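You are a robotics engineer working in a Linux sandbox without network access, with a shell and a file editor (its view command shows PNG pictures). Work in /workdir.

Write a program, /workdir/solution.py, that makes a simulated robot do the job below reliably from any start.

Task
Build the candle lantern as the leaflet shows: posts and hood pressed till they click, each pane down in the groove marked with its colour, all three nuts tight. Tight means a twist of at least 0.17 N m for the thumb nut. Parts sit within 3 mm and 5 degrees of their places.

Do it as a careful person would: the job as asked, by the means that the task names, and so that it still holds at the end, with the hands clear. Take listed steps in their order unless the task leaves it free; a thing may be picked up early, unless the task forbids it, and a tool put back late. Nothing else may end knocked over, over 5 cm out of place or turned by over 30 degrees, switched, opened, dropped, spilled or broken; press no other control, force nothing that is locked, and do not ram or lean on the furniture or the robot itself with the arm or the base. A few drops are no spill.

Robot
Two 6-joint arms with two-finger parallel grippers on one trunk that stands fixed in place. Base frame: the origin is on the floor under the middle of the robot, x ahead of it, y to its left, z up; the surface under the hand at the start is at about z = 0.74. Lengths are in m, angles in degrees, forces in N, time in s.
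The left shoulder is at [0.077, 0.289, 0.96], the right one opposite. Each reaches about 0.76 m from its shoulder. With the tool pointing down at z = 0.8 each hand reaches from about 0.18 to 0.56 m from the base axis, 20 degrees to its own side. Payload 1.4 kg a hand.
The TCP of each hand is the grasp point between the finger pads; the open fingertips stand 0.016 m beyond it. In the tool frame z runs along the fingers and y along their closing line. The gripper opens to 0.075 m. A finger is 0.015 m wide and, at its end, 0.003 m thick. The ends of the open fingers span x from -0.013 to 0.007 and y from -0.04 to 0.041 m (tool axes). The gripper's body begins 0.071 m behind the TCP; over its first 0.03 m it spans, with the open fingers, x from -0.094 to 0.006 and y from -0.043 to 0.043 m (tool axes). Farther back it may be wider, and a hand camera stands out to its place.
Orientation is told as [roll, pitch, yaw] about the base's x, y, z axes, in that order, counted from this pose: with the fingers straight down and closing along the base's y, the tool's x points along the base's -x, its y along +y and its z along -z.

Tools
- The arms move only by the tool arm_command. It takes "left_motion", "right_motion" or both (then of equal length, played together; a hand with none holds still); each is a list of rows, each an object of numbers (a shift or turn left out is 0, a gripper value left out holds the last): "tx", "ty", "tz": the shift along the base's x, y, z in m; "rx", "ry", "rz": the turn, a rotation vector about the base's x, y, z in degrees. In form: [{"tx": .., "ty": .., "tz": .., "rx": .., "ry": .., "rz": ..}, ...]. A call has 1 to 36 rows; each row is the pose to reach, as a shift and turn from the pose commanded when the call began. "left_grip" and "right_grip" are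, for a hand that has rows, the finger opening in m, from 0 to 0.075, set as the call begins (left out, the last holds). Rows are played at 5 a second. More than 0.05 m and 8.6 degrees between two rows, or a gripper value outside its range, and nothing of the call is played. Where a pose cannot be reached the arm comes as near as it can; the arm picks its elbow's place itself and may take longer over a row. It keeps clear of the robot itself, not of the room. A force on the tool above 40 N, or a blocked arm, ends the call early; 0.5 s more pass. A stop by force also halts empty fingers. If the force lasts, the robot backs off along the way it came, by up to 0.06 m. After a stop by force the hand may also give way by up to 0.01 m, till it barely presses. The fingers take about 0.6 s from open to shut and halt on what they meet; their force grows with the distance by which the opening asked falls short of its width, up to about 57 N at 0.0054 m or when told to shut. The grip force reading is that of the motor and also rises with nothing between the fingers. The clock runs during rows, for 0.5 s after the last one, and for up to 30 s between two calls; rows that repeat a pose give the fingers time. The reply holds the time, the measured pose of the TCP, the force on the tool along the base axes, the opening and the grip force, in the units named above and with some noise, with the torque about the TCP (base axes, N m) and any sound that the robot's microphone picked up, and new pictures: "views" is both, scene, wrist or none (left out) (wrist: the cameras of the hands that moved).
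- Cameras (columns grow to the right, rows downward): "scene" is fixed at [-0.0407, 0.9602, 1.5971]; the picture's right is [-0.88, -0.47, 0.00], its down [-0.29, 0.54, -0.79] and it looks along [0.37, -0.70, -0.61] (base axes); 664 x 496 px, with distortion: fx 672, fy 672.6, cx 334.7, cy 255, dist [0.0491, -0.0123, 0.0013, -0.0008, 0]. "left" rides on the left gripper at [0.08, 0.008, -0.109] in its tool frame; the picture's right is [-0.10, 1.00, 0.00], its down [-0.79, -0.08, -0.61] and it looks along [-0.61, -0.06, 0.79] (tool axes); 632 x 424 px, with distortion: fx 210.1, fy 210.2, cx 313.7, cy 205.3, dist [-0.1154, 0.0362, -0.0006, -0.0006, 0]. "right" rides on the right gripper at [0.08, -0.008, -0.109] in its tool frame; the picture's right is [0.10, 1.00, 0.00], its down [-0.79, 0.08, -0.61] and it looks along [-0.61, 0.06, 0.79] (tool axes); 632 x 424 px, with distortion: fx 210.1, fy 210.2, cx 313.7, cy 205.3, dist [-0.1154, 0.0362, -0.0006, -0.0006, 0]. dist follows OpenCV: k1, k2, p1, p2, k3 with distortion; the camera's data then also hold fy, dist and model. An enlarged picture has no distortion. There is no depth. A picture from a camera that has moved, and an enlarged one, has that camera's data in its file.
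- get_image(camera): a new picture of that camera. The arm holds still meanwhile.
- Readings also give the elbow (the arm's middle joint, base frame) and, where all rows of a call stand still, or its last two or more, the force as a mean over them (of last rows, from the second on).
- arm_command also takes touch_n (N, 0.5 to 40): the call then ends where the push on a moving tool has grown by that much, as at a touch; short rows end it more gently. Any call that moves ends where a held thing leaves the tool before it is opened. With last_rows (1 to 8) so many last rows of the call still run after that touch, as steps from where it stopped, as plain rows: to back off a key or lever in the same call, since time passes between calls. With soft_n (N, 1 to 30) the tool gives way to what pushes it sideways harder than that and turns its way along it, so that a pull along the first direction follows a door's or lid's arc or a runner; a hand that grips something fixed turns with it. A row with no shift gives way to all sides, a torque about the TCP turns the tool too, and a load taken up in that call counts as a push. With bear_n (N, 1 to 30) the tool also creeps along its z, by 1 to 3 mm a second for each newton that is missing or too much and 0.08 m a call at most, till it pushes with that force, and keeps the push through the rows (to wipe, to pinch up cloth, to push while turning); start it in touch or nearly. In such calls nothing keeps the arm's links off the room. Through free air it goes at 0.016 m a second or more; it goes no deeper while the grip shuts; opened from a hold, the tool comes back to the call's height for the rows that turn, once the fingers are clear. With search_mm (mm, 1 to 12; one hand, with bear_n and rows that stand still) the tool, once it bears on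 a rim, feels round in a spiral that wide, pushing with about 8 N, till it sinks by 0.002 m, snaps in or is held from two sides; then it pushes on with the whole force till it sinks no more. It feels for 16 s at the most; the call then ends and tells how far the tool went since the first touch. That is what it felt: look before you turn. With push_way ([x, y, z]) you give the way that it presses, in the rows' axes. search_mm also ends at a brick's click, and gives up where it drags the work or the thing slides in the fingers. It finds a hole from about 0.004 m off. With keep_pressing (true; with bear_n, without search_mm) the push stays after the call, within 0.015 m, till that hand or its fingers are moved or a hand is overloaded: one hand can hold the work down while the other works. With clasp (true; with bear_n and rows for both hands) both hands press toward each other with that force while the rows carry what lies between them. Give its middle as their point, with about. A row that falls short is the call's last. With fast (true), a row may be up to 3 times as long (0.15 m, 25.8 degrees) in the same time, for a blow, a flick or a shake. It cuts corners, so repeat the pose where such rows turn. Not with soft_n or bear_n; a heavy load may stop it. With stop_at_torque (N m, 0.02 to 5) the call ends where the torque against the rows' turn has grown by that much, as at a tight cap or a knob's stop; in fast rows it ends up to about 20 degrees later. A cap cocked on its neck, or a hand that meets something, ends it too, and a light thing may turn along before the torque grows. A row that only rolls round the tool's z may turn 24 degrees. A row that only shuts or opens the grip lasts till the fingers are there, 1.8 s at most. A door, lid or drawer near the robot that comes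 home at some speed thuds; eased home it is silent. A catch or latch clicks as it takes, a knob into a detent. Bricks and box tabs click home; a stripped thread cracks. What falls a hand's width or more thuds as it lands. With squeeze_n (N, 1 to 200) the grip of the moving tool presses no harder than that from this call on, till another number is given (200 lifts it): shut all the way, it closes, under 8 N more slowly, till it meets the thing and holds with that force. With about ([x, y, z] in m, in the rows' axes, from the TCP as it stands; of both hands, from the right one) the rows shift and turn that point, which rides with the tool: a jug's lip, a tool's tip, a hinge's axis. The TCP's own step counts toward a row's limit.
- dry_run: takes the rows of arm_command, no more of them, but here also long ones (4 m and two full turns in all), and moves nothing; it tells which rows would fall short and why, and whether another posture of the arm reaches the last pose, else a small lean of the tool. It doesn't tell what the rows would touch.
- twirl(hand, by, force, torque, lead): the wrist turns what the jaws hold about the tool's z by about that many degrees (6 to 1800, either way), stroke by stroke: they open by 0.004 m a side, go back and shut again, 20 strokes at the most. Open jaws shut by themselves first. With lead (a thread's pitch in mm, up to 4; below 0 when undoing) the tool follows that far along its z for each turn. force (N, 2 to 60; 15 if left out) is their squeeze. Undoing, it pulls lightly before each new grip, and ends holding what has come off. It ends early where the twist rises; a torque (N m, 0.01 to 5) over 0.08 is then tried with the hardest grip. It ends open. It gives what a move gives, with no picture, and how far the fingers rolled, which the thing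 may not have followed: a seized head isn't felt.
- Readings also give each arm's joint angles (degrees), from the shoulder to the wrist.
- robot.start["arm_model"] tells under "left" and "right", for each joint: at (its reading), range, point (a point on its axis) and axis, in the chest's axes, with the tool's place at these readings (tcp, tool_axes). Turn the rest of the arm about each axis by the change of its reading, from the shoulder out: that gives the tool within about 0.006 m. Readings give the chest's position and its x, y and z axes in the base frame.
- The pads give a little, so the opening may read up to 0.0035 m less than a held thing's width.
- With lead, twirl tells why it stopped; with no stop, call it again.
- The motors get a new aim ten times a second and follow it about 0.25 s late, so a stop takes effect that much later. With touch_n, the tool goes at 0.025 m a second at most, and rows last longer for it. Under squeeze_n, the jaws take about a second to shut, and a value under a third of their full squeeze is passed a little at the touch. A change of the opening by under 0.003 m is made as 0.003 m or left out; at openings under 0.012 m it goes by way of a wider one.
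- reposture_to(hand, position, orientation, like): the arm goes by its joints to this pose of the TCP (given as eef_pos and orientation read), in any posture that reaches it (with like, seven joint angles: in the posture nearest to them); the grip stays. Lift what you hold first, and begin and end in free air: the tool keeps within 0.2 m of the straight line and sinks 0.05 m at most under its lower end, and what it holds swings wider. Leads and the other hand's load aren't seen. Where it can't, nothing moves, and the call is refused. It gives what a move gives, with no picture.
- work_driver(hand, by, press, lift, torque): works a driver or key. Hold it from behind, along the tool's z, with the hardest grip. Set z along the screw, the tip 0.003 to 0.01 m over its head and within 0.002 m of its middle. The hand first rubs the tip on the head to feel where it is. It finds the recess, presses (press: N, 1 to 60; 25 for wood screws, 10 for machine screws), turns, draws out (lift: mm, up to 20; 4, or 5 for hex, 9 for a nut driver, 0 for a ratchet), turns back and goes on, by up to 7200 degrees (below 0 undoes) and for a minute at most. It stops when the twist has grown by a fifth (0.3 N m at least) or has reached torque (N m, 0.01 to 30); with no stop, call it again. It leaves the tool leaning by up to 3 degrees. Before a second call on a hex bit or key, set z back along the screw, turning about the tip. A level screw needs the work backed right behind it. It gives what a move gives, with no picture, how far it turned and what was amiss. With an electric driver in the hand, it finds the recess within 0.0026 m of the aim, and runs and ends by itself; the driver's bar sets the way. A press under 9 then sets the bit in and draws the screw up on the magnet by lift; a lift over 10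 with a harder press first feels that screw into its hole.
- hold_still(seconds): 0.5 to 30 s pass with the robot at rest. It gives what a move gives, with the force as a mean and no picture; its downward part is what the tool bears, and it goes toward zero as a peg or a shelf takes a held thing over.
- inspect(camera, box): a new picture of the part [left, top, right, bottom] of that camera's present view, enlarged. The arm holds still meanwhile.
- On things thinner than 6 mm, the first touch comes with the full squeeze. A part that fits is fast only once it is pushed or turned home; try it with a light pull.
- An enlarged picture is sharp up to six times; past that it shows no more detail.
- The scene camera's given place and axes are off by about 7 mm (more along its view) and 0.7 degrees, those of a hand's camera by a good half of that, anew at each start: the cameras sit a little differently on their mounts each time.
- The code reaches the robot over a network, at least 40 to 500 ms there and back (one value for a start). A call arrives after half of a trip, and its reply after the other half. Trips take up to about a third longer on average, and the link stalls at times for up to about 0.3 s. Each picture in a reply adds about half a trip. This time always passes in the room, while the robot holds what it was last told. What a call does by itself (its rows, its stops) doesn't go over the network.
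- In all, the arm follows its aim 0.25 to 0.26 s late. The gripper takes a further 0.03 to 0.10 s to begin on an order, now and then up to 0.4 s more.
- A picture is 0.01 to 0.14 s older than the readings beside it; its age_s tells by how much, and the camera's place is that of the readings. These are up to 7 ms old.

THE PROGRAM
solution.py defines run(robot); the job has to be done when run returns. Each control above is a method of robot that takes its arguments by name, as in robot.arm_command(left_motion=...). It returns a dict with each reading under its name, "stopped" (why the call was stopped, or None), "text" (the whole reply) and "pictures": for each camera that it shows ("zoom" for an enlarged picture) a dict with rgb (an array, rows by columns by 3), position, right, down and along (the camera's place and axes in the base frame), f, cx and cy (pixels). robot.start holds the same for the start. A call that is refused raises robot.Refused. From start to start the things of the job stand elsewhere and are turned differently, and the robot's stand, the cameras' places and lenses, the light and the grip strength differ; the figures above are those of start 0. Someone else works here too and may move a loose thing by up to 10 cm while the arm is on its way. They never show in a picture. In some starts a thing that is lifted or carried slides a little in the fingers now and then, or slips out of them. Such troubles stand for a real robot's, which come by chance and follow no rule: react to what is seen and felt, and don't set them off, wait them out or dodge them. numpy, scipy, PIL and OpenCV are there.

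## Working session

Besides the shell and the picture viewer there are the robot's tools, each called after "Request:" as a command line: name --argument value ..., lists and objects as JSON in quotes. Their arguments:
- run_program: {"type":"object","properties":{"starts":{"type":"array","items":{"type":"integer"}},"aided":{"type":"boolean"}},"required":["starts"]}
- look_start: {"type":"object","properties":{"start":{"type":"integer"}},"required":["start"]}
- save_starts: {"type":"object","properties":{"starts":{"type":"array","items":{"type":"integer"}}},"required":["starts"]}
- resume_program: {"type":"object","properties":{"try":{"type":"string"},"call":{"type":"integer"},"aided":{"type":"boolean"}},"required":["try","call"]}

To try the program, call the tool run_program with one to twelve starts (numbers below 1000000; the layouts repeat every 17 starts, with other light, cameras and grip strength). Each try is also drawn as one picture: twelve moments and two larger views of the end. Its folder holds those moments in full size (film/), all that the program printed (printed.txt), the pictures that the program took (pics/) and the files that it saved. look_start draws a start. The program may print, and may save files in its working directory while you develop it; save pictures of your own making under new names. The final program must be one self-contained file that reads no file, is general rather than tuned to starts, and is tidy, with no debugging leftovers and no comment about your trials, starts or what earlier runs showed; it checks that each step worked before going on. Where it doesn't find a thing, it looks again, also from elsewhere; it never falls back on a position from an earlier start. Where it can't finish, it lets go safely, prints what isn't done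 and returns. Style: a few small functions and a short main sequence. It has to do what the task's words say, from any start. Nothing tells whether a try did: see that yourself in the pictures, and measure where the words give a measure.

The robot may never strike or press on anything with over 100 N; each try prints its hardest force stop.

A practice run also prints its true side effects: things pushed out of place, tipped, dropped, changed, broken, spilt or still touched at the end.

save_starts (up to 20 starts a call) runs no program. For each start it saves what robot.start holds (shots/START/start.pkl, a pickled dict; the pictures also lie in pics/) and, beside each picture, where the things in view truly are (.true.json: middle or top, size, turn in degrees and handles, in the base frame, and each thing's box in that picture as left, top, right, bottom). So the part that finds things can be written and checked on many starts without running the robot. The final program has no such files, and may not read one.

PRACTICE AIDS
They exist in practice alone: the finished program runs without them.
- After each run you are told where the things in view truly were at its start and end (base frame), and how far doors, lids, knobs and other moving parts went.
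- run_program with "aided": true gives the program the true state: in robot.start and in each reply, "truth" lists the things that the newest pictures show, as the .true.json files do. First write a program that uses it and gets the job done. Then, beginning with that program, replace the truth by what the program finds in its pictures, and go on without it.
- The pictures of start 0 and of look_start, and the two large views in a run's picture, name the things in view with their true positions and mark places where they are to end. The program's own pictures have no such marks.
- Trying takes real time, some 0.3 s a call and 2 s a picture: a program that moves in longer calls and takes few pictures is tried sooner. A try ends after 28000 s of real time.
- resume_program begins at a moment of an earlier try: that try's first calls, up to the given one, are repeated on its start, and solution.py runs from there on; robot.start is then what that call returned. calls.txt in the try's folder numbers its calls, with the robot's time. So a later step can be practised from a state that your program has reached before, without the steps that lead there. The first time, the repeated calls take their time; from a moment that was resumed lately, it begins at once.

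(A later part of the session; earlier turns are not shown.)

```bash
cd /workdir && cat src/d_arm.py
```

```text
# ---------------------------------------------------------------- cameras and arms

LINKS = np.array([(0, 0, 0), (0.02, 0, 0), (0, 0, 0.264), (0.245, 0, 0.06), (0, 0, -0.074), (0, 0, 0)])
TOOL = pose((-0.044, 0, -0.1663), DOWN)
AXES = np.eye(3)[[2, 1, 1, 1, 0, 2]]
UPPER_ARM, FOREARM, STRAIGHT = 0.264, np.hypot(0.245, 0.06), -np.arctan2(0.245, 0.06)
LOWEST = np.array([-110, -50, STRAIGHT / DEGREE + 14, -172, -80, -112]) * DEGREE
HIGHEST = np.array([110, 110, 78, -8, 80, 112]) * DEGREE
MASSES = np.array([0, 1.47, 0.98, 0.47, 0.4, 0.65])
CENTRES = np.array([(0, 0, 0, 1), (0, 0, 0.13, 1), (0.12, 0, 0.055, 1), (0, 0, -0.055, 1), (0, 0, 0, 1),
                    (0, 0, -0.08, 1)])
LIMBS = (block((-0.045, -0.045, 0), (0.045, 0.045, 0.3)), block((-0.04, -0.045, 0.01), (0.29, 0.045, 0.11)),
         block((-0.045, -0.06, -0.12), (0.075, 0.06, 0.04)))
STIFFNESS = np.array([80, 80, 80, 10, 10, 10])
WIDE = 0.075

# A joint's true angle differs from its reading by an offset, by sag and slack under its load, by
# play as the motor pulls and by a gain.  The shoulder and the camera sit a little off as well.
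USUAL_ERRORS = np.r_[[0] * 6, 0, 0.0007, 0.0007, 0.005, 0.006, 0, [0] * 6,
                     -0.0028, -0.0007, -0.0002, -0.0003, -0.0008, -0.0007, [0] * 18]
ERROR_SIZES = np.r_[[0.02] * 3, [0.05] * 3, 1e-6, 0.001, 0.0015, 0.005, 0.008, 1e-6,
                    [1e-6] * 3, 0.002, 0.002, 1e-6, [0.0005] * 6, [0.006] * 6,
                    [0.003] * 3, [0.006] * 3, 0.003, 0.003, 0.006, [0.007] * 3]

# A joint rests off its aim by an offset and by friction, each with a share that grows with its
# load, and by the weight of what is held.
USUAL_LAGS = np.r_[[0] * 6, [-0.02] * 6, np.array([0.2, 0.12, 0.28, 0.3, 0.25, 0.33]) * DEGREE, 0, 0.08, 0.05, 0.05, 0.08, 0, 0]
LAG_SIZES = np.r_[[0.002] * 6, [0.025] * 6, [0.0015] * 6, [0.025] * 6, 0]


def chain(shoulder, angles):
    """The places of the six joints and of the tool."""
    places = [shoulder]
    for link, axis, angle in zip(LINKS, AXES, angles):
        places.append(places[-1] @ pose(link, spin(axis * angle)))
    return np.array(places[1:] + [places[-1] @ TOOL])


def unchain(shoulder, tool):
    """The joint angles for a place of the tool; out of reach the elbow is straight."""
    wrist = inverse(shoulder) @ tool @ inverse(TOOL)
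    x, y, z = wrist[:3, 3]
    swing = np.arctan2(y, x)
    axes = spin(-swing * UP) @ wrist[:3, :3]
    pitch = np.arctan2(axes[0, 2], axes[2, 2])
    out, up = np.hypot(x, y) - 0.02 + 0.074 * np.sin(pitch), z + 0.074 * np.cos(pitch)
    bend = np.arccos(np.clip((out ** 2 + up ** 2 - UPPER_ARM ** 2 - FOREARM ** 2) / (2 * UPPER_ARM * FOREARM), -1, 1))
    lean = np.arctan2(out, up) - np.arctan2(FOREARM * np.sin(bend), UPPER_ARM + FOREARM * np.cos(bend))
    return np.array([swing, lean, bend + STRAIGHT, pitch - lean - bend - STRAIGHT,
                     -np.arcsin(np.clip(axes[1, 2], -1, 1)), np.arctan2(axes[1, 0], axes[1, 1])])


def joint_axes(places):
    return np.einsum('nij,nj->ni', places[:6, :3, :3], AXES)


def joint_loads(places):
    """The torques that the arm's weight puts on the joints."""
    moments = np.einsum('nij,nj->ni', places[:6, :2], CENTRES) * MASSES[:, None]
    levers = np.cumsum(moments[::-1], 0)[::-1] - np.cumsum(MASSES[::-1])[::-1, None] * places[:6, :2, 3]
    axes = joint_axes(places)
    return 9.81 * (levers[:, 0] * axes[:, 1] - levers[:, 1] * axes[:, 0])


def pointing(point, yaw, tilt):
    """The tool at a point, leaning from straight down by tilt toward the heading yaw."""
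    return pose(point) @ turned(yaw) @ pose(axes=spin((0, -tilt * DEGREE, 0)) @ DOWN)


def camera_place(picture):
    left, _, right = np.linalg.svd(np.c_[picture['right'], picture['down'], picture['along']])
    return pose(picture['position'], left @ right)


@functools.lru_cache(None)
def hand_shape(opening):
    """Tips (2), fingers (4), body, motor, camera and its strut as solids in the tool's axes."""
    levels = [(0.016, -0.005, 0.003), (-0.012, -0.031, 0.008), (-0.05, -0.069, 0.024), (-0.075, -0.1, 0.037)]
    shape = Shape()
    for pair, side in itertools.product(zip(levels, levels[1:]), (1, -1)):
        shape += solid([(x, side * (opening / 2 + y), z)
                        for z, back, thickness in pair for x in (0.007, back) for y in (0, thickness)])
    camera = block((-0.012, -0.019, -0.024), (0.012, 0.019, 0)).at(pose((0.08, 0, -0.109), spin((0, -0.66, 0))))
    return (shape + block((-0.096, -0.055, -0.105), (0.008, 0.055, -0.071))
            + block((-0.08, -0.036, -0.21), (-0.008, 0.036, -0.105))
            + camera + block((-0.02, -0.012, -0.137), (0.085, 0.012, -0.118)))


def finger_shape(opening):
    """The edges of the fingers as their own camera sees them."""
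    outer = np.array([(0.0068, 0.0031, 0.014), (0.007, 0.0076, -0.012), (0.0071, 0.0226, -0.048)])
    inner = np.array([(-0.0055, 0, 0.014), (-0.0172, 0.0001, 0.0016), (-0.0549, 0.0027, -0.04)])
    end = np.array([(0.0065, 0.0002, 0.016), (0.0065, 0.002, 0.016)])
    edges = sum((strokes(p[:-1], p[1:], 0.0015) for p in (outer, inner, end, end)), Shape()).edges
    edges[:, 0, 1] += opening / 2
    return Shape(np.r_[edges, edges * (1, -1, 1)])


class Camera:
    """The fixed camera, with what is known of how far it sits from its given place."""

    def __init__(self, robot, name):
        self.robot, self.name, self.lens = robot, name, robot.start['pictures'][name]
        self.mount = camera_place(self.lens)
        self.expect(np.zeros(6), np.array([0.005, 0.005, 0.01, 0.01, 0.01, 0.01]))

    def expect(self, usual, sizes):
        self.usual, self.sizes, self.errors, self.spread = usual, sizes, usual.copy(), np.diag(sizes)

    def given_place(self):
        return self.mount

    def posture(self, picture=None):
        return None

    def placed(self, posture):
        """The camera's true place, and how it moves with each of the errors."""
        place = nudge(self.mount, self.errors)
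        return place, carry(place)

    def look(self, points, margin):
        """An enlarged picture of a point, or of several, with a margin around."""
        seen = apply(inverse(self.placed(self.posture())[0]), np.reshape(points, (-1, 1, 3)))
        rays = (seen[..., :2] + margin * np.array([(1, 0), (-1, 0), (0, 1), (0, -1)])) / np.maximum(seen[..., 2:], 0.03)
        rays = rays.reshape(-1, 2)
        square = np.minimum((rays ** 2).sum(1, keepdims=True), 3)
        k1, k2 = self.lens['dist'][:2]
        pixels = rays * (1 + k1 * square + k2 * square ** 2) * self.lens['f'] + (self.lens['cx'], self.lens['cy'])
        size = np.array(self.lens['rgb'].shape[1::-1])
        low = np.clip(pixels.min(0), 0, size - 60)
        box = np.r_[low, np.clip(pixels.max(0), low + 60, size)].astype(int).tolist()
        return View(self.ask('inspect', camera=self.name, box=box)['pictures']['zoom'], self)

    def ask(self, control, **arguments):
        try:
            return getattr(self.robot, control)(**arguments)
        except self.robot.Refused as refusal:
            raise Trouble(refusal) from None


class Arm(Camera):
    """An arm and its camera.  Angles are as read; places are true ones."""

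    def __init__(self, robot, name):
        super().__init__(robot, name)
        self.expect(USUAL_ERRORS, ERROR_SIZES)
        self.side = 1 if name == 'left' else -1
        self.shoulder = pose(np.add(robot.start['chest position'], (0.06, 0.3 * self.side, 0)).round(3))
        self.read(robot.start)
        self.mount = inverse(chain(self.shoulder, self.angles)[-1]) @ self.mount
        self.lags, self.lag_cover = USUAL_LAGS.copy(), np.diag(LAG_SIZES ** 2)
        self.children, self.shut, self.clicked = [], False, False
        self.take_over()

    def read(self, reply):
        self.reply = reply
        axes = Rotation.from_euler('xyz', reply[self.name + '_orientation'], degrees=True).as_matrix() @ DOWN
        self.angles = unchain(self.shoulder, pose(reply[self.name + '_eef_pos'], axes))
        self.opening = reply[self.name + '_grip_width']

    def take_over(self):
        """Command the pose that the arm stands in, so that the command is known."""
        self.aim, reply = self.angles, self.reply
        self.read(self.ask('reposture_to', hand=self.name, position=list(reply[self.name + '_eef_pos']),
                           orientation=list(reply[self.name + '_orientation']),
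                           like=list(reply[self.name + '_joint angles'])))

    def causes(self, angles, lag=np.zeros(6)):
        loads = joint_loads(chain(self.shoulder, angles))
        return np.array([np.ones(6), loads, np.tanh(loads / 0.05), np.clip(lag / 0.004, -1, 1),
                         angles - (0, 0.5, 0, -1.2, 0, 0)])

    def slip(self, causes):
        return (self.errors[:30].reshape(5, 6) * causes).sum(0)

    def places(self, angles, lag=np.zeros(6)):
        return chain(nudge(self.shoulder, self.errors[30:36]), angles + self.slip(self.causes(angles, lag)))

    @property
    def place(self):
        return self.places(*self.posture())[-1]

    def posture(self, picture=None):
        if picture:
            self.angles = unchain(self.shoulder, camera_place(picture) @ inverse(self.mount))
        return self.angles, self.aim - self.angles

    def placed(self, posture):
        places = self.places(*posture)
        place, axes = places[-1] @ nudge(self.mount, self.errors[36:]), joint_axes(places)
        screws = np.c_[np.cross(places[:6, :3, 3], axes), axes].T
        return place, np.hstack([screws * cause for cause in self.causes(*posture)]
                                + [carry(self.shoulder), carry(place)])

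    def solve(self, tool):
        """The angles that bring the tool to a place, or None."""
        true = angles = unchain(nudge(self.shoulder, self.errors[30:36]), tool)
        near_trunk = true[1] < 0 and -UPPER_ARM * np.sin(true[1]) * np.sin(true[0]) * self.side > 0.07
        if near_trunk or (true < LOWEST - 0.1).any() or (true > HIGHEST + 0.1).any():
            return None
        for _ in range(2):
            angles = true - self.slip(self.causes(angles))
        return angles if (angles > LOWEST).all() and (angles < HIGHEST).all() else None

    def shape(self):
        return hand_shape(round(self.opening, 3)).at(self.place)

    def limbs(self):
        return sum((limb.at(place) for limb, place in zip(LIMBS, self.places(self.angles)[1:])), Shape())

    def command(self, rows, **options):
        reply = self.ask('arm_command', **{self.name + '_motion': rows}, **options)
        self.read(reply)
        self.clicked |= 'snap' in reply['text'] or 'click' in reply['text']
        if reply['stopped'] or 'out of reach' in reply['text']:
            self.take_over()
        if reply['stopped']:
            raise Trouble(reply['stopped'])

    def play(self, aims, opening=None):
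        """Command these angles one after the other."""
        aims, tools = [self.aim, *aims], [chain(self.shoulder, a)[-1] for a in (self.aim, *aims)]
        k = 1
        while k < len(aims):
            change = gap(tools[k - 1], tools[k])
            if norm(change[:3]) < 0.045 and norm(change[3:]) < 8.4 * DEGREE:
                k += 1
            else:
                aims.insert(k, (aims[k - 1] + aims[k]) / 2)
                tools.insert(k, chain(self.shoulder, aims[k])[-1])
        for k in range(0, len(aims) - 1, 36):
            start, *rest = tools[k:k + 37]
            rows = [np.r_[t[:3, 3] - start[:3, 3], spin_vector(t @ inverse(start)) / DEGREE] for t in rest]
            self.aim = aims[k + len(rest)]
            self.command([dict(zip(('tx', 'ty', 'tz', 'rx', 'ry', 'rz'), r.tolist())) for r in rows],
                         **({} if opening is None else {self.name + '_grip': min(opening, WIDE)}))

    def lag_terms(self, angles, lead):
        places = self.places(angles)
        loads = joint_loads(places) / STIFFNESS
        held = (places[-1] @ self.children[0].local if self.children else places[-1])[:3, 3]
        return np.c_[np.eye(6), np.diag(loads), np.diag(lead), np.diag(lead * abs(loads)), self.bearing(angles, held, UP)]

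    def aiming(self, angles, lead=np.zeros(6)):
        """The aim that brings the arm to these angles, if each joint comes from below (1) or above (-1)."""
        return angles + self.lag_terms(angles, lead) @ self.lags

    def expect_weight(self, weight):
        self.lag_cover[-1], self.lag_cover[:, -1] = 0, 0
        self.lags[-1], self.lag_cover[-1, -1] = weight, (0.4 * weight) ** 2

    def leading(self, path):
        """Aims for a path of angles that lead each joint by its friction, and the last lead."""
        rest, last, aims = self.aiming(self.angles), self.angles, []
        lead = np.clip((self.aim - rest) / np.maximum(self.aiming(last, np.ones(6)) - rest, 0.001), -1, 1)
        for angles in path:
            lead, last = np.clip(lead + (angles - last) / (0.12 * DEGREE), -1, 1), angles
            aims.append(self.aiming(angles, lead))
        return aims, lead

    def learn(self, lead):
        """Learn from where the arm has come to rest in free air."""
        places, terms = self.places(self.angles), self.lag_terms(self.angles, lead)
        axes = joint_axes(places)
        by_tool = np.linalg.inv(np.c_[np.cross(axes, places[-1, :3, 3] - places[:6, :3, 3]), axes].T)
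        noise = by_tool @ doubt(0.0009, 0.0009, 0.2, 0.2) ** 2 @ by_tool.T + np.diag((0.02 - 0.018 * abs(lead)) ** 2)
        self.lag_cover[:6, :6] += np.eye(6) * 0.0003 ** 2
        surprise = self.aim - self.angles - terms @ self.lags
        firmness = np.linalg.inv(terms @ self.lag_cover @ terms.T + noise)
        gain = self.lag_cover @ terms.T @ firmness / max(1, surprise @ firmness @ surprise / 15)
        self.lags, self.lag_cover = self.lags + gain @ surprise, self.lag_cover - gain @ terms @ self.lag_cover

    def glide(self, path, opening=None, free=True):
        """Follow a path of angles and ease into its end."""
        before = [self.angles, *path][-2]
        aims, lead = self.leading([*path[:-1], *(before + share * (path[-1] - before) for share in (0.6, 0.9, 1))])
        self.play(aims, opening)
        if free:
            self.learn(lead)
        say(f'    glide {self.name} miss',((path[-1]-self.angles)/DEGREE).round(2),'lead',lead.round(1),'mm',(1e3*(self.place-self.places(path[-1])[-1])[:3,3]).round(1),'w %.2f'%self.lags[-1])  #DEV

    def way(self, tools):
        path = [self.solve(tool) for tool in tools]
        if any(angles is None for angles in path):
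            raise Trouble('out of reach')
        return path

    def move(self, tool, step=0.01, free=True):
        self.glide(self.way(line(self.place, tool, step)), free=free)

    def bearing(self, angles, point, force, twist=0.0):
        """How far the aim must lie beyond the angles to give a force at a point, and a twist to the left."""
        places = self.places(angles)
        axes = joint_axes(places)
        return (np.cross(axes, point - places[:6, :3, 3]) @ force + twist * axes[:, 2]) / STIFFNESS

    def relax(self):
        self.play([self.aiming(self.angles)])

    def grip(self, opening, squeeze=200):
        self.shut = opening == 0
        self.command([{}], squeeze_n=squeeze, **{self.name + '_grip': min(opening, WIDE)})

    def grips(self, kind):
        return self.shut and max(kind.grip.width - 0.005, 0.0008) < self.opening < kind.grip.width + 0.003
```

```bash
cd /workdir && cat src/e_cell.py src/f_survey.py
```

```text
# ---------------------------------------------------------------- the table and what is on it

class Thing:
    """A part or a rack.  It stands free, or goes along with a parent: a thing or an arm."""

    def __init__(self, kind, place, parent=None):
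        self.kind, self.children, self.parent, self.orange, self.done = kind, [], None, None, False
        self.put(place, parent)
        self.home = parent, self.local

    def put(self, place, parent=None):
        if self.parent:
            self.parent.children.remove(self)
        if parent:
            parent.children.append(self)
        self.parent, self.local = parent, inverse(parent.place) @ place if parent else place

    @property
    def place(self):
        return self.parent.place @ self.local if self.parent else self.local

    @property
    def skin(self):
        return apply(self.place, self.whole().skin)

    @property
    def middle(self):
        skin = self.skin
        return (skin.min(0) + skin.max(0)) / 2

    def whole(self):
        """The thing's shape together with that of its children."""
        return sum((child.whole().at(child.local) for child in self.children), self.kind.shape)

    def family(self):
        return [self, *self.children]


@dataclass
class Sighting:
    """A thing (or None, for the fingers) as a camera saw it."""
    camera: Camera
    posture: tuple
    thing: Thing
    seen: np.ndarray
    weight: np.ndarray

    def misfit(self):
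        """The weighted misfit, and its slopes by the camera's errors and by the thing's place."""
        place, slopes = self.camera.placed(self.posture)
        target = self.thing.place if self.thing else self.camera.places(*self.posture)[-1]
        if not self.thing:
            slopes[:, :36] = 0
        return (self.weight @ gap(self.seen, inverse(place) @ target),
                -self.weight @ carry(inverse(target)) @ slopes, self.weight[:, (0, 1, 5)])


class Cell:
    """The robot and all that is known of the table."""

    def __init__(self, robot):
        self.scene, self.arms = Camera(robot, 'scene'), [Arm(robot, 'left'), Arm(robot, 'right')]
        self.things, self.sightings, self.edge, self.marks = [], [], None, {}

    def all(self, kind):
        return [thing for thing in self.things if thing.kind is kind]

    @property
    def lantern(self):
        return self.all(BASE)[0]

    def other(self, arm):
        return self.arms[arm is self.arms[0]]

    def shapes(self, without=()):
        return [t.kind.shape.at(t.place) for t in self.things if t not in without]

    def hiders(self, without=()):
        return [body for shape in self.shapes([*without, *self.all(PANE)]) for body in shape.solids]

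    def obstacles(self, without=()):
        return np.concatenate([shape.skin for shape in self.shapes(without)] + [np.zeros((1, 3))])

    def look(self, camera, points, margin):
        view = camera.look(points, margin)
        for arm in self.arms:
            view.hiders += arm.shape().solids[:7] if arm is camera else (arm.shape() + arm.limbs()).solids
        return view

    def fit(self, thing, views, spread):
        return fit(views, thing.whole(), thing.place, spread, self.hiders(thing.family()))

    def note(self, view, thing, found):
        """Keep a fit for the calibration."""
        cover = np.linalg.inv(found.firmness + np.eye(6)) + doubt(0.0003, 0.0003, 0.1, 0.1) ** 2
        self.sightings.append(Sighting(view.camera, view.posture, thing, inverse(view.place) @ found.place,
                                       np.linalg.cholesky(np.linalg.inv(cover)).T))

    def calibrate(self):
        """Find the errors of cameras and arms, and the places of the things, that fit all sightings."""
        cameras = [self.scene, *self.arms]
        things = list(dict.fromkeys(s.thing for s in self.sightings if s.thing))
        ends = np.cumsum([0] + [len(c.errors) for c in cameras] + [3] * len(things))
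        columns = {owner: slice(a, b) for owner, a, b in zip(cameras + things, ends, ends[1:])}
        sizes = np.concatenate([c.sizes for c in cameras] + [np.ones(3 * len(things))])
        for tolerance in (1e6, 1e3, 100, 30):
            firmness, pull = np.diag(sizes ** -2.0), np.zeros(len(sizes))
            for camera in cameras:
                pull[columns[camera]] = (camera.usual - camera.errors) / camera.sizes ** 2
            for sighting in self.sightings:
                misfit, by_camera, by_thing = sighting.misfit()
                slopes = np.zeros((6, len(sizes)))
                slopes[:, columns[sighting.camera]] = by_camera
                if sighting.thing:
                    slopes[:, columns[sighting.thing]] = by_thing
                trust = 1 / (1 + misfit @ misfit / tolerance)
                firmness += trust * slopes.T @ slopes
                pull -= trust * slopes.T @ misfit
            step = np.linalg.solve(firmness, pull)
            for camera in cameras:
                own = columns[camera]
                camera.errors = camera.errors + step[own]
                camera.spread = np.linalg.cholesky(np.linalg.inv(firmness[own, own]))
            for thing in things:
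                x, y, turn = step[columns[thing]]
                thing.put(nudge(thing.place, (x, y, 0, 0, 0, turn)))


def blur_of(view, place):
    """How far a thing may seem off in a view, for want of knowing the camera's place."""
    return joined(carry(inverse(place)) @ view.camera.placed(view.posture)[1] @ view.camera.spread,
                  doubt(0.0007, 0.0007, 0.15, 0.15))


# ---------------------------------------------------------------- moving without touching

# The room that each solid of the hand needs, and that it would like to have.
NEEDS = np.array([-0.001] * 2 + [0.001] * 4 + [0.004] * 4)
LIKES = np.array([0.003] * 2 + [0.008] * 4 + [0.018] * 4)


def crowding(places, opening, obstacles, margin=0.0, load=()):
    """How much the arm is crowded in a posture: 0 if it is free, infinite if it would touch."""
    tool, solids = places[-1], hand_shape(round(min(opening, WIDE), 3)).solids + list(load)
    near = apply(inverse(tool), obstacles[norm(obstacles - tool[:3, 3]) < 0.25])
    rooms = []
    for body in solids:
        close = near[norm(near - body.middle) < body.radius + 0.03]
        distances = (close @ body.faces[:, :3].T + body.faces[:, 3]).max(1)
        rooms.append(distances.min(initial=(body.corners @ tool[2, :3]).min() + tool[2, 3] - TABLE))
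    elbow, wrist = places[2:4, :3, 3]
    joints = [wrist, (2 * wrist + elbow) / 3, (wrist + 2 * elbow) / 3]
    rooms.append(min(min(norm(obstacles - joint).min(), joint[2] - TABLE) for joint in joints) - 0.05)
    needs, likes = (np.r_[limits, [limits[2]] * len(load), limits[-1]] for limits in (NEEDS, LIKES))
    if (rooms < needs).any():
        return np.inf
    return 2 * (np.maximum((likes + margin - rooms) / (likes + margin - needs), 0) ** 2).sum()


def strain(angles):
    """How awkward a posture is."""
    bend = (angles[2] - STRAIGHT) / DEGREE
    return 2 * (max(0, 45 - bend) / 33) ** 2 + (angles[4] / 1.1) ** 2 + 0.6 * (angles[5] / 1.9) ** 4


def ascent(arm, angles):
    """Postures from this one upward, drawn in where the arm must."""
    tool, path = arm.places(angles)[-1], [angles]
    inward = unit((arm.shoulder - tool)[:3, 3] * (1, 1, 0))
    while tool[2, 3] < TABLE + 0.4:
        for step in (UP, unit(2 * UP + inward), unit(UP + inward), unit(UP + 2 * inward), inward):
            higher = arm.solve(pose(0.016 * step) @ tool)
            if higher is not None:
                break
        else:
            break
        tool = pose(0.016 * step) @ tool
        path.append(higher)
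    return path


def joint_line(arm, start, end):
    change = gap(arm.places(start)[-1], arm.places(end)[-1])
    count = int(max(norm(change[:3]) / 0.03, norm(change[3:]) / (7 * DEGREE), abs(end - start).max() / 0.15)) + 1
    return np.linspace(start, end, count + 1)


def travel(cell, arm, angles, opening=None):
    """Go up, across and down to a posture, as high as it takes to clear everything."""
    other = cell.other(arm)
    obstacles = np.r_[cell.obstacles(arm.children), other.shape().skin[::3], other.limbs().skin[::13]]
    load = [body.at(thing.local) for thing in arm.children for body in thing.kind.shape.solids]
    width, routes = max(arm.opening, opening or 0), []
    up, down = ascent(arm, arm.angles), ascent(arm, angles)
    heights = [np.array([arm.places(a)[-1, 2, 3] for a in path[:-1]]) for path in (up, down)]

    def tightness(posture, margin):
        return min(crowding(arm.places(posture), width, obstacles, margin, load), 100)

    upright_cost = functools.lru_cache(None)(lambda k, n: tightness((up, down)[k][n], 0))
    for height in np.arange(TABLE, TABLE + 0.43, 0.032):
        rise, fall = (int((h < height).sum()) for h in heights)
        across = joint_line(arm, up[rise], down[fall])
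        tight = sum(tightness(posture, 0.014) for posture in np.linspace(across[0], across[-1], 2 * len(across)))
        passed = sum(upright_cost(k, n) for k, count in enumerate((rise, fall)) for n in range(2, count))
        routes.append((tight + passed + 0.03 * (rise + fall), [*up[1:rise + 1], *across, across[-1], *down[fall::-1]]))
        if tight < 0.2:
            break
    cost, path = min(routes, key=lambda route: route[0])
    say(f'travel {arm.name} cost {cost:.2f} rows {len(path)} of {len(routes)}')  #DEV
    if cost >= 100:
        raise Trouble('no free way')
    arm.glide(path, opening)
    if abs(arm.angles - angles).max() > 0.1:
        raise Trouble('the arm falls short')


def parking(arm):
    return np.array([42 * arm.side, 2, 6, -14, 0, -7 * arm.side]) * DEGREE


def parked(arm):
    return abs(arm.angles - parking(arm)).max() < 0.1


def park(cell, arm):
    if not parked(arm):
        travel(cell, arm, parking(arm))


def go_alone(cell, arm, angles, opening=None):
    """Travel with the other arm out of the way."""
    park(cell, cell.other(arm))
    travel(cell, arm, angles, opening)


def gazing(point, distance, yaw, tilt, lean, roll=0):
    """The tool's place for its camera to see a point, lean degrees off the fingers' direction."""
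    axes = (pointing((0, 0, 0), yaw, tilt) @ turned(roll))[:3, :3]
    return pose(point - axes @ (distance * np.array([-np.sin(lean * DEGREE), 0, np.cos(lean * DEGREE)])
                                + (0.08, 0, -0.109)), axes)


def bearing_to(arm, point):
    return heading(point[:2] - arm.shoulder[:2, 3])


def aloft(arm, tool):
    """The angles for a place of the tool that is well above all on the table, or None."""
    lowest = min(tool[2, 3], (tool @ arm.mount)[2, 3])
    return arm.solve(tool) if lowest > TABLE + 0.21 and tool[0, 3] > 0.2 and tool[1, 3] * arm.side > -0.12 else None


# ---------------------------------------------------------------- finding things

LANDMARKS = (BASE, ROOF, FRAME, POST_RACK, PANE_RACK)
LOOSE = (CUP, HOOD, NUT, NUT, NUT, CANDLE)
SEEN, SURE = 0.3, 0.42
LOOKALIKES = {
    BASE: [pose(), turned(60)],
    ROOF: [pose(), turned(60)],
    PANE_RACK: [pose((k * PITCH, 0, 0)) for k in (-1, 0, 1)],
    POST_RACK: [pose((0, k * PITCH, 0)) @ turned(a) for k in (-1, 0, 1) for a in (0, 180)]}


def table_spots(point, radius, step):
    x, y = np.mgrid[0.24:0.84:step, -0.6:0.6:step]
    spots = np.c_[x.ravel(), y.ravel(), np.full(x.size, TABLE)]
    return spots[norm((spots - point)[:, :2]) < radius]


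def clearance(points, obstacles):
    """How far each point lies from the nearest obstacle, seen from above."""
    return cKDTree(obstacles[:, :2]).query(points[:, :2])[0]


def new_thing(kind, place):
    thing = Thing(kind, place)
    for part, local in RACKED.get(kind, ()):
        Thing(part, place @ local, thing)
    return thing


def upright(place):
    return standing(place[:3, 3], heading(place[:3, 0]))


def candidates(cell, views, thing, point=0, radius=2):
    """Fits of a thing that may stand at any free spot near a point, the best first."""
    kind, shape, hiders = thing.kind, thing.whole(), cell.hiders(thing.family())
    spots = table_spots(point, radius, 0.008 if kind in LANDMARKS else 0.004)
    obstacles = cell.obstacles(thing.family())
    spots = spots[clearance(spots, obstacles[obstacles[:, 2] < TABLE + 0.06]) > 0.01]
    starts = [turned(heading(thing.place[:3, 0]) + a - kind.period / 2) for a in range(0, kind.period or 1, 12)]
    fits = [fit(views, shape, guess, joined(doubt(0.005, 0.002, 0.3, 7), 0.3 * blur_of(views[0], guess)), hiders)
            for guess in scan(views, shape, kind.hue, starts, spots, hiders)]
    return sorted(fits, key=lambda found: -found.quality)


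def scene_views(cell):
    for arm in cell.arms:
        park(cell, arm)
    return [cell.look(cell.scene, np.array([0.53, y, TABLE]), 0.3) for y in (0.3, 0, -0.3)]


def hand_views(cell):
    """Wide pictures of the table from the hands, one place after the other."""
    for x, y, tilt in ((0.48, 0.3, 10), (0.7, 0.35, 35), (0.42, 0.1, 5), (0.64, 0.08, 30)):
        for arm in cell.arms:
            point = np.array([x, y * arm.side, TABLE])
            yield view_from_above(cell, arm, point, 0.24, tilt)


def view_from_above(cell, arm, point, radius, tilt=10):
    for tilt, distance in itertools.product(range(tilt, 70, 5), (0.42, 0.47, 0.37)):
        angles = aloft(arm, gazing(point, distance, bearing_to(arm, point), tilt, 12))
        if angles is not None and strain(angles) < 2:
            (travel if abs(point[1]) > 0.25 else go_alone)(cell, arm, angles)
            break
    return cell.look(arm, point, radius)


def find_landmarks(cell):
    missing = list(LANDMARKS)
    for views in itertools.chain([scene_views(cell)], ([view] for view in hand_views(cell))):
        things = [new_thing(kind, pose()) for kind in missing]
        finds = [(found, thing) for thing in things for found in candidates(cell, views, thing)]
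        for found, thing in sorted(finds, key=lambda find: 0.1 * (find[1].kind is FRAME) - find[0].quality):
            free = clearance(apply(found.place, thing.kind.shape.skin), cell.obstacles()).min() > 0.003
            if found.quality > SURE and thing.kind in missing and free:
                thing.put(upright(found.place))
                cell.things += thing.family()
                missing.remove(thing.kind)
        if not missing:
            return
    raise Trouble('not found: ' + ', '.join(kind.name for kind in missing))


def note_scene(cell):
    """Let the fixed camera see the large things."""
    for thing in cell.things:
        if thing.kind in (BASE, ROOF, FRAME, POST_RACK):
            view = cell.look(cell.scene, thing.skin, 0.03)
            found = cell.fit(thing, [view], joined(blur_of(view, thing.place), doubt(0.004, 0.001, 0.1, 1.5)))
            if found.quality > SURE:
                cell.note(view, thing, found)
                cell.calibrate()


def calibrate_arm(cell, arm, random):
    """Look at the fingers and at the large things, each time from where there is most to learn."""
    marks = cell.all(BASE) + [t for t in cell.things if t.kind in (ROOF, FRAME, POST_RACK) and t.place[1, 3] * arm.side > 0]
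    choices = []
    for thing, point in [(t, t.middle) for t in marks] * 150:
        sample = random.uniform((0.22, -80, 0, 5, -35), (0.36, 80, 55, 22, 35))
        angles = aloft(arm, gazing(point, sample[0], bearing_to(arm, point) + sample[1], *sample[2:]))
        if angles is not None and strain(angles) < 2:
            slopes = carry(inverse(thing.place)) @ arm.placed((angles, np.zeros(6)))[1]
            choices.append((thing, angles, np.linalg.solve(doubt(0.0005, 0.0005, 0.15, 0.15), slopes)))

    def worth(choice):
        thing, angles, slopes = choice
        news, known = slopes @ arm.spread, sum(s.thing is thing and s.camera is arm for s in cell.sightings)
        return (np.linalg.slogdet(np.eye(6) + news @ news.T)[1] - 0.5 * abs(angles - arm.angles).max()
                - known * (0.5 if thing.kind is BASE else 1.5))

    for count in range(22):
        done = [s for s in cell.sightings if s.camera is arm]
        if len(done) >= 15:
            return
        choice = max((c for c in choices if count > 2 or c[0].kind is BASE), key=worth)
        choices = [c for c in choices if c is not choice]
        thing, angles, _ = choice
        travel(cell, arm, angles, WIDE)
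        if sum(s.thing is None for s in done) < 2:
            view = arm.look(arm.place[:3, 3], 0.045)
            tool = arm.places(*view.posture)[-1]
            found = fit([view], finger_shape(arm.opening), tool, doubt(0.004, 0.005, 0.4, 0.4))
            if found.quality > SEEN:
                cell.note(view, None, found)
        view = cell.look(arm, thing.skin, 0.04 if count < 2 else 0.015)
        found = cell.fit(thing, [view], joined(blur_of(view, thing.place), doubt(0.004, 0.001, 0.1, 1.5)))
        if found.quality > SEEN:
            cell.note(view, thing, found)
            cell.calibrate()
    raise Trouble(f'the {arm.name} camera does not make out the parts')


def close_views(cell, thing):
    """Pictures of a thing from near by, the most promising first."""
    point, choices = thing.middle, []
    hiders, skin = cell.hiders(thing.family()), apply(thing.place, thing.kind.shape.skin[::7])
    for arm, yaw, tilt, distance in itertools.product(cell.arms, (0, -35, 35), (5, 20, 35, 50), (0.27, 0.33, 0.4)):
        tool = gazing(point, distance, bearing_to(arm, point) + yaw, tilt, 12)
        angles = None if arm.children else aloft(arm, tool)
        if angles is not None:
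            blocked = hidden(skin, (tool @ arm.mount)[:3, 3], hiders).mean()
            choices.append((5 * blocked + 10 * distance + 0.3 * strain(angles) - point[1] * arm.side, arm, angles))
    for _, arm, angles in sorted(choices, key=lambda choice: choice[0])[:12:3]:
        go_alone(cell, arm, angles, WIDE)
        yield cell.look(arm, thing.skin, 0.03)


def settle(cell, thing):
    """Tell a thing's place from those in which it looks nearly the same."""
    changes = LOOKALIKES[thing.kind]
    shape, hiders, scores = thing.whole(), cell.hiders(thing.family()), np.zeros(len(changes))
    for view in close_views(cell, thing):
        found = cell.fit(thing, [view], joined(blur_of(view, thing.place), doubt(0.008, 0.001, 0.1, 2)))
        if found.quality > SEEN:
            thing.put(upright(found.place))
            scores += [Outline(view, shape, p, hiders).measure(p, 1)[2].mean() for p in found.place @ changes]
        say('settle',scores)  #DEV
        if np.ptp(np.sort(scores)[-2:]) > 0.015:
            return thing.put(thing.place @ changes[scores.argmax()])
    raise Trouble(f'it is unclear how the {thing.kind.name} stands')


def redness(view, points, hiders):
    """How much red exceeds green at those of the points that show."""
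    points = points[view.shows(view.project(points)) & ~hidden(points, view.place[:3, 3], hiders + view.hiders)]
    red, green = (view.gather(view.light.transpose(2, 0, 1), k, points) for k in (0, 1))
    return (red - green) / (red + green + 1e-3)


def read_colours(cell, thing, patches):
    """Which three of six patches (points, and the solids that spoil their look) are orange."""
    samples = [[] for _ in patches]
    for view in close_views(cell, thing):
        found = cell.fit(thing, [view], joined(blur_of(view, thing.place), doubt(0.002, 0.001, 0.1, 1)))
        shift, eye = found.place @ inverse(thing.place), view.place[:3, 3]
        for sample, (points, others) in zip(samples, patches):
            points = apply(shift, points)
            sample.extend(redness(view, points[~hidden(2 * points - eye, eye, others)], cell.hiders(thing.family())))
        if min(map(len, samples)) >= 10:
            levels = np.array([np.median(sample) for sample in samples])
            say('levels',levels)  #DEV
            if np.diff(np.sort(levels))[2] > 0.12:
                return levels > np.median(levels)
    raise Trouble(f'the colours on the {thing.kind.name} are unclear')


def read_marks(cell, base):
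    mark = np.r_[oblong(0.002, 0.012, 0.016), oblong(0.002, 0.007, 0.016), oblong(0.002, 0.002, 0.016)]
    marks = read_colours(cell, base, [(apply(base.place @ corner(a, MARK_RADIUS, 0), mark), []) for a in SIDES])
    cell.marks = dict(zip(SIDES, marks))


def read_panes(cell, rack):
    panes = rack.children
    face = np.array([(0, y, z) for y in np.linspace(-0.023, 0.023, 9) for z in np.linspace(0.04, 0.122, 14)])
    patches = [(apply(pane.place, face), [PANE.shape.solids[0].at(p.place) for p in panes if p is not pane])
               for pane in panes]
    for pane, orange in zip(panes, read_colours(cell, rack, patches)):
        pane.orange = orange


def find_edge(cell, views):
    """The table's front edge is where its bright top begins."""
    x, y = np.mgrid[0.15:0.45:0.002, -0.4:0.4:0.02]
    points, rises = np.stack([x, y, np.full(x.shape, TABLE)], -1), 0
    for view in views:
        light = view.gather(view.light.transpose(2, 0, 1), 1, points)
        rise = (light[4:] - light[:-4]) / (light[4:] + light[:-4] + 0.02)
        rises += np.where(np.minimum(light[4:], light[:-4]) > 0, np.clip(rise, -0.5, 0.5), 0).sum(1)
    cell.edge = x[2 + rises.argmax(), 0]


def find_loose(cell):
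    missing, views, more = list(LOOSE), scene_views(cell), hand_views(cell)
    for count in (4, 2, 2):
        views += itertools.islice(more, count)
        for kind in dict.fromkeys(missing):
            for found in candidates(cell, views, Thing(kind, pose())):
                free = clearance(apply(found.place, kind.shape.skin), cell.obstacles()).min() > 0.001
                if kind in missing and free and found.quality > SURE:
                    cell.things.append(Thing(kind, upright(found.place)))
                    missing.remove(kind)
        if not missing:
            return find_edge(cell, views)
    raise Trouble('not found: ' + ', '.join(kind.name for kind in missing))


def survey(cell):
    random = np.random.default_rng(len(cell.sightings))
    cell.things, cell.sightings = [], []
    find_landmarks(cell)
    note_scene(cell)
    for arm in cell.arms:
        calibrate_arm(cell, arm, random)
        park(cell, arm)
    for kind in LOOKALIKES:
        settle(cell, *cell.all(kind))
    find_loose(cell)


def searching_views(cell, point):
    """Ever more pictures of the table: first around a point, then all over."""
    free = [arm for arm in cell.arms if not arm.children]
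    arm = min(free, key=lambda arm: norm(point - arm.shoulder[:3, 3]))
    views = [view_from_above(cell, arm, point, 0.17)]
    yield views, 0.15
    views = views + scene_views(cell)
    yield views, 0.25
    more = hand_views(cell)
    for _ in range(2):
        views = views + list(itertools.islice(more, 4))
        yield views, 2


def find_again(cell, thing, nooks=()):
    """Find a thing that may have moved: where it was, in one of the nooks (holder, place), or on the table."""
    point, hiders = standing(thing.place[:3, 3])[:3, 3], cell.hiders(thing.family())
    for views, radius in searching_views(cell, point):
        finds = [(fit(views, thing.whole(), place, joined(blur_of(views[0], place), doubt(0.003, 0.002, 1, 2)), hiders),
                  holder) for holder, place in nooks]
        finds += [(found, None) for found in candidates(cell, views, thing, point, radius)]
        found, holder = max(finds, key=lambda find: find[0].quality, default=(Fit(None, None, 0), None))
        if found.quality > SURE:
            say('FOUND', thing.kind.name, found.quality, holder and holder.kind.name, found.place[:3, 3] - thing.place[:3, 3])  #DEV
            last = thing.place
            thing.put(found.place if holder else upright(found.place), holder)
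            if thing.kind in LOOKALIKES and norm(gap(last, found.place) * (10, 10, 0, 0, 0, 1)) > 0.1:
                settle(cell, thing)
                thing.put(min(thing.place @ thing.kind.turns(), key=lambda place: norm(gap(last, place)[3:])))
            return
    raise Trouble(f'the {thing.kind.name} is lost')
```

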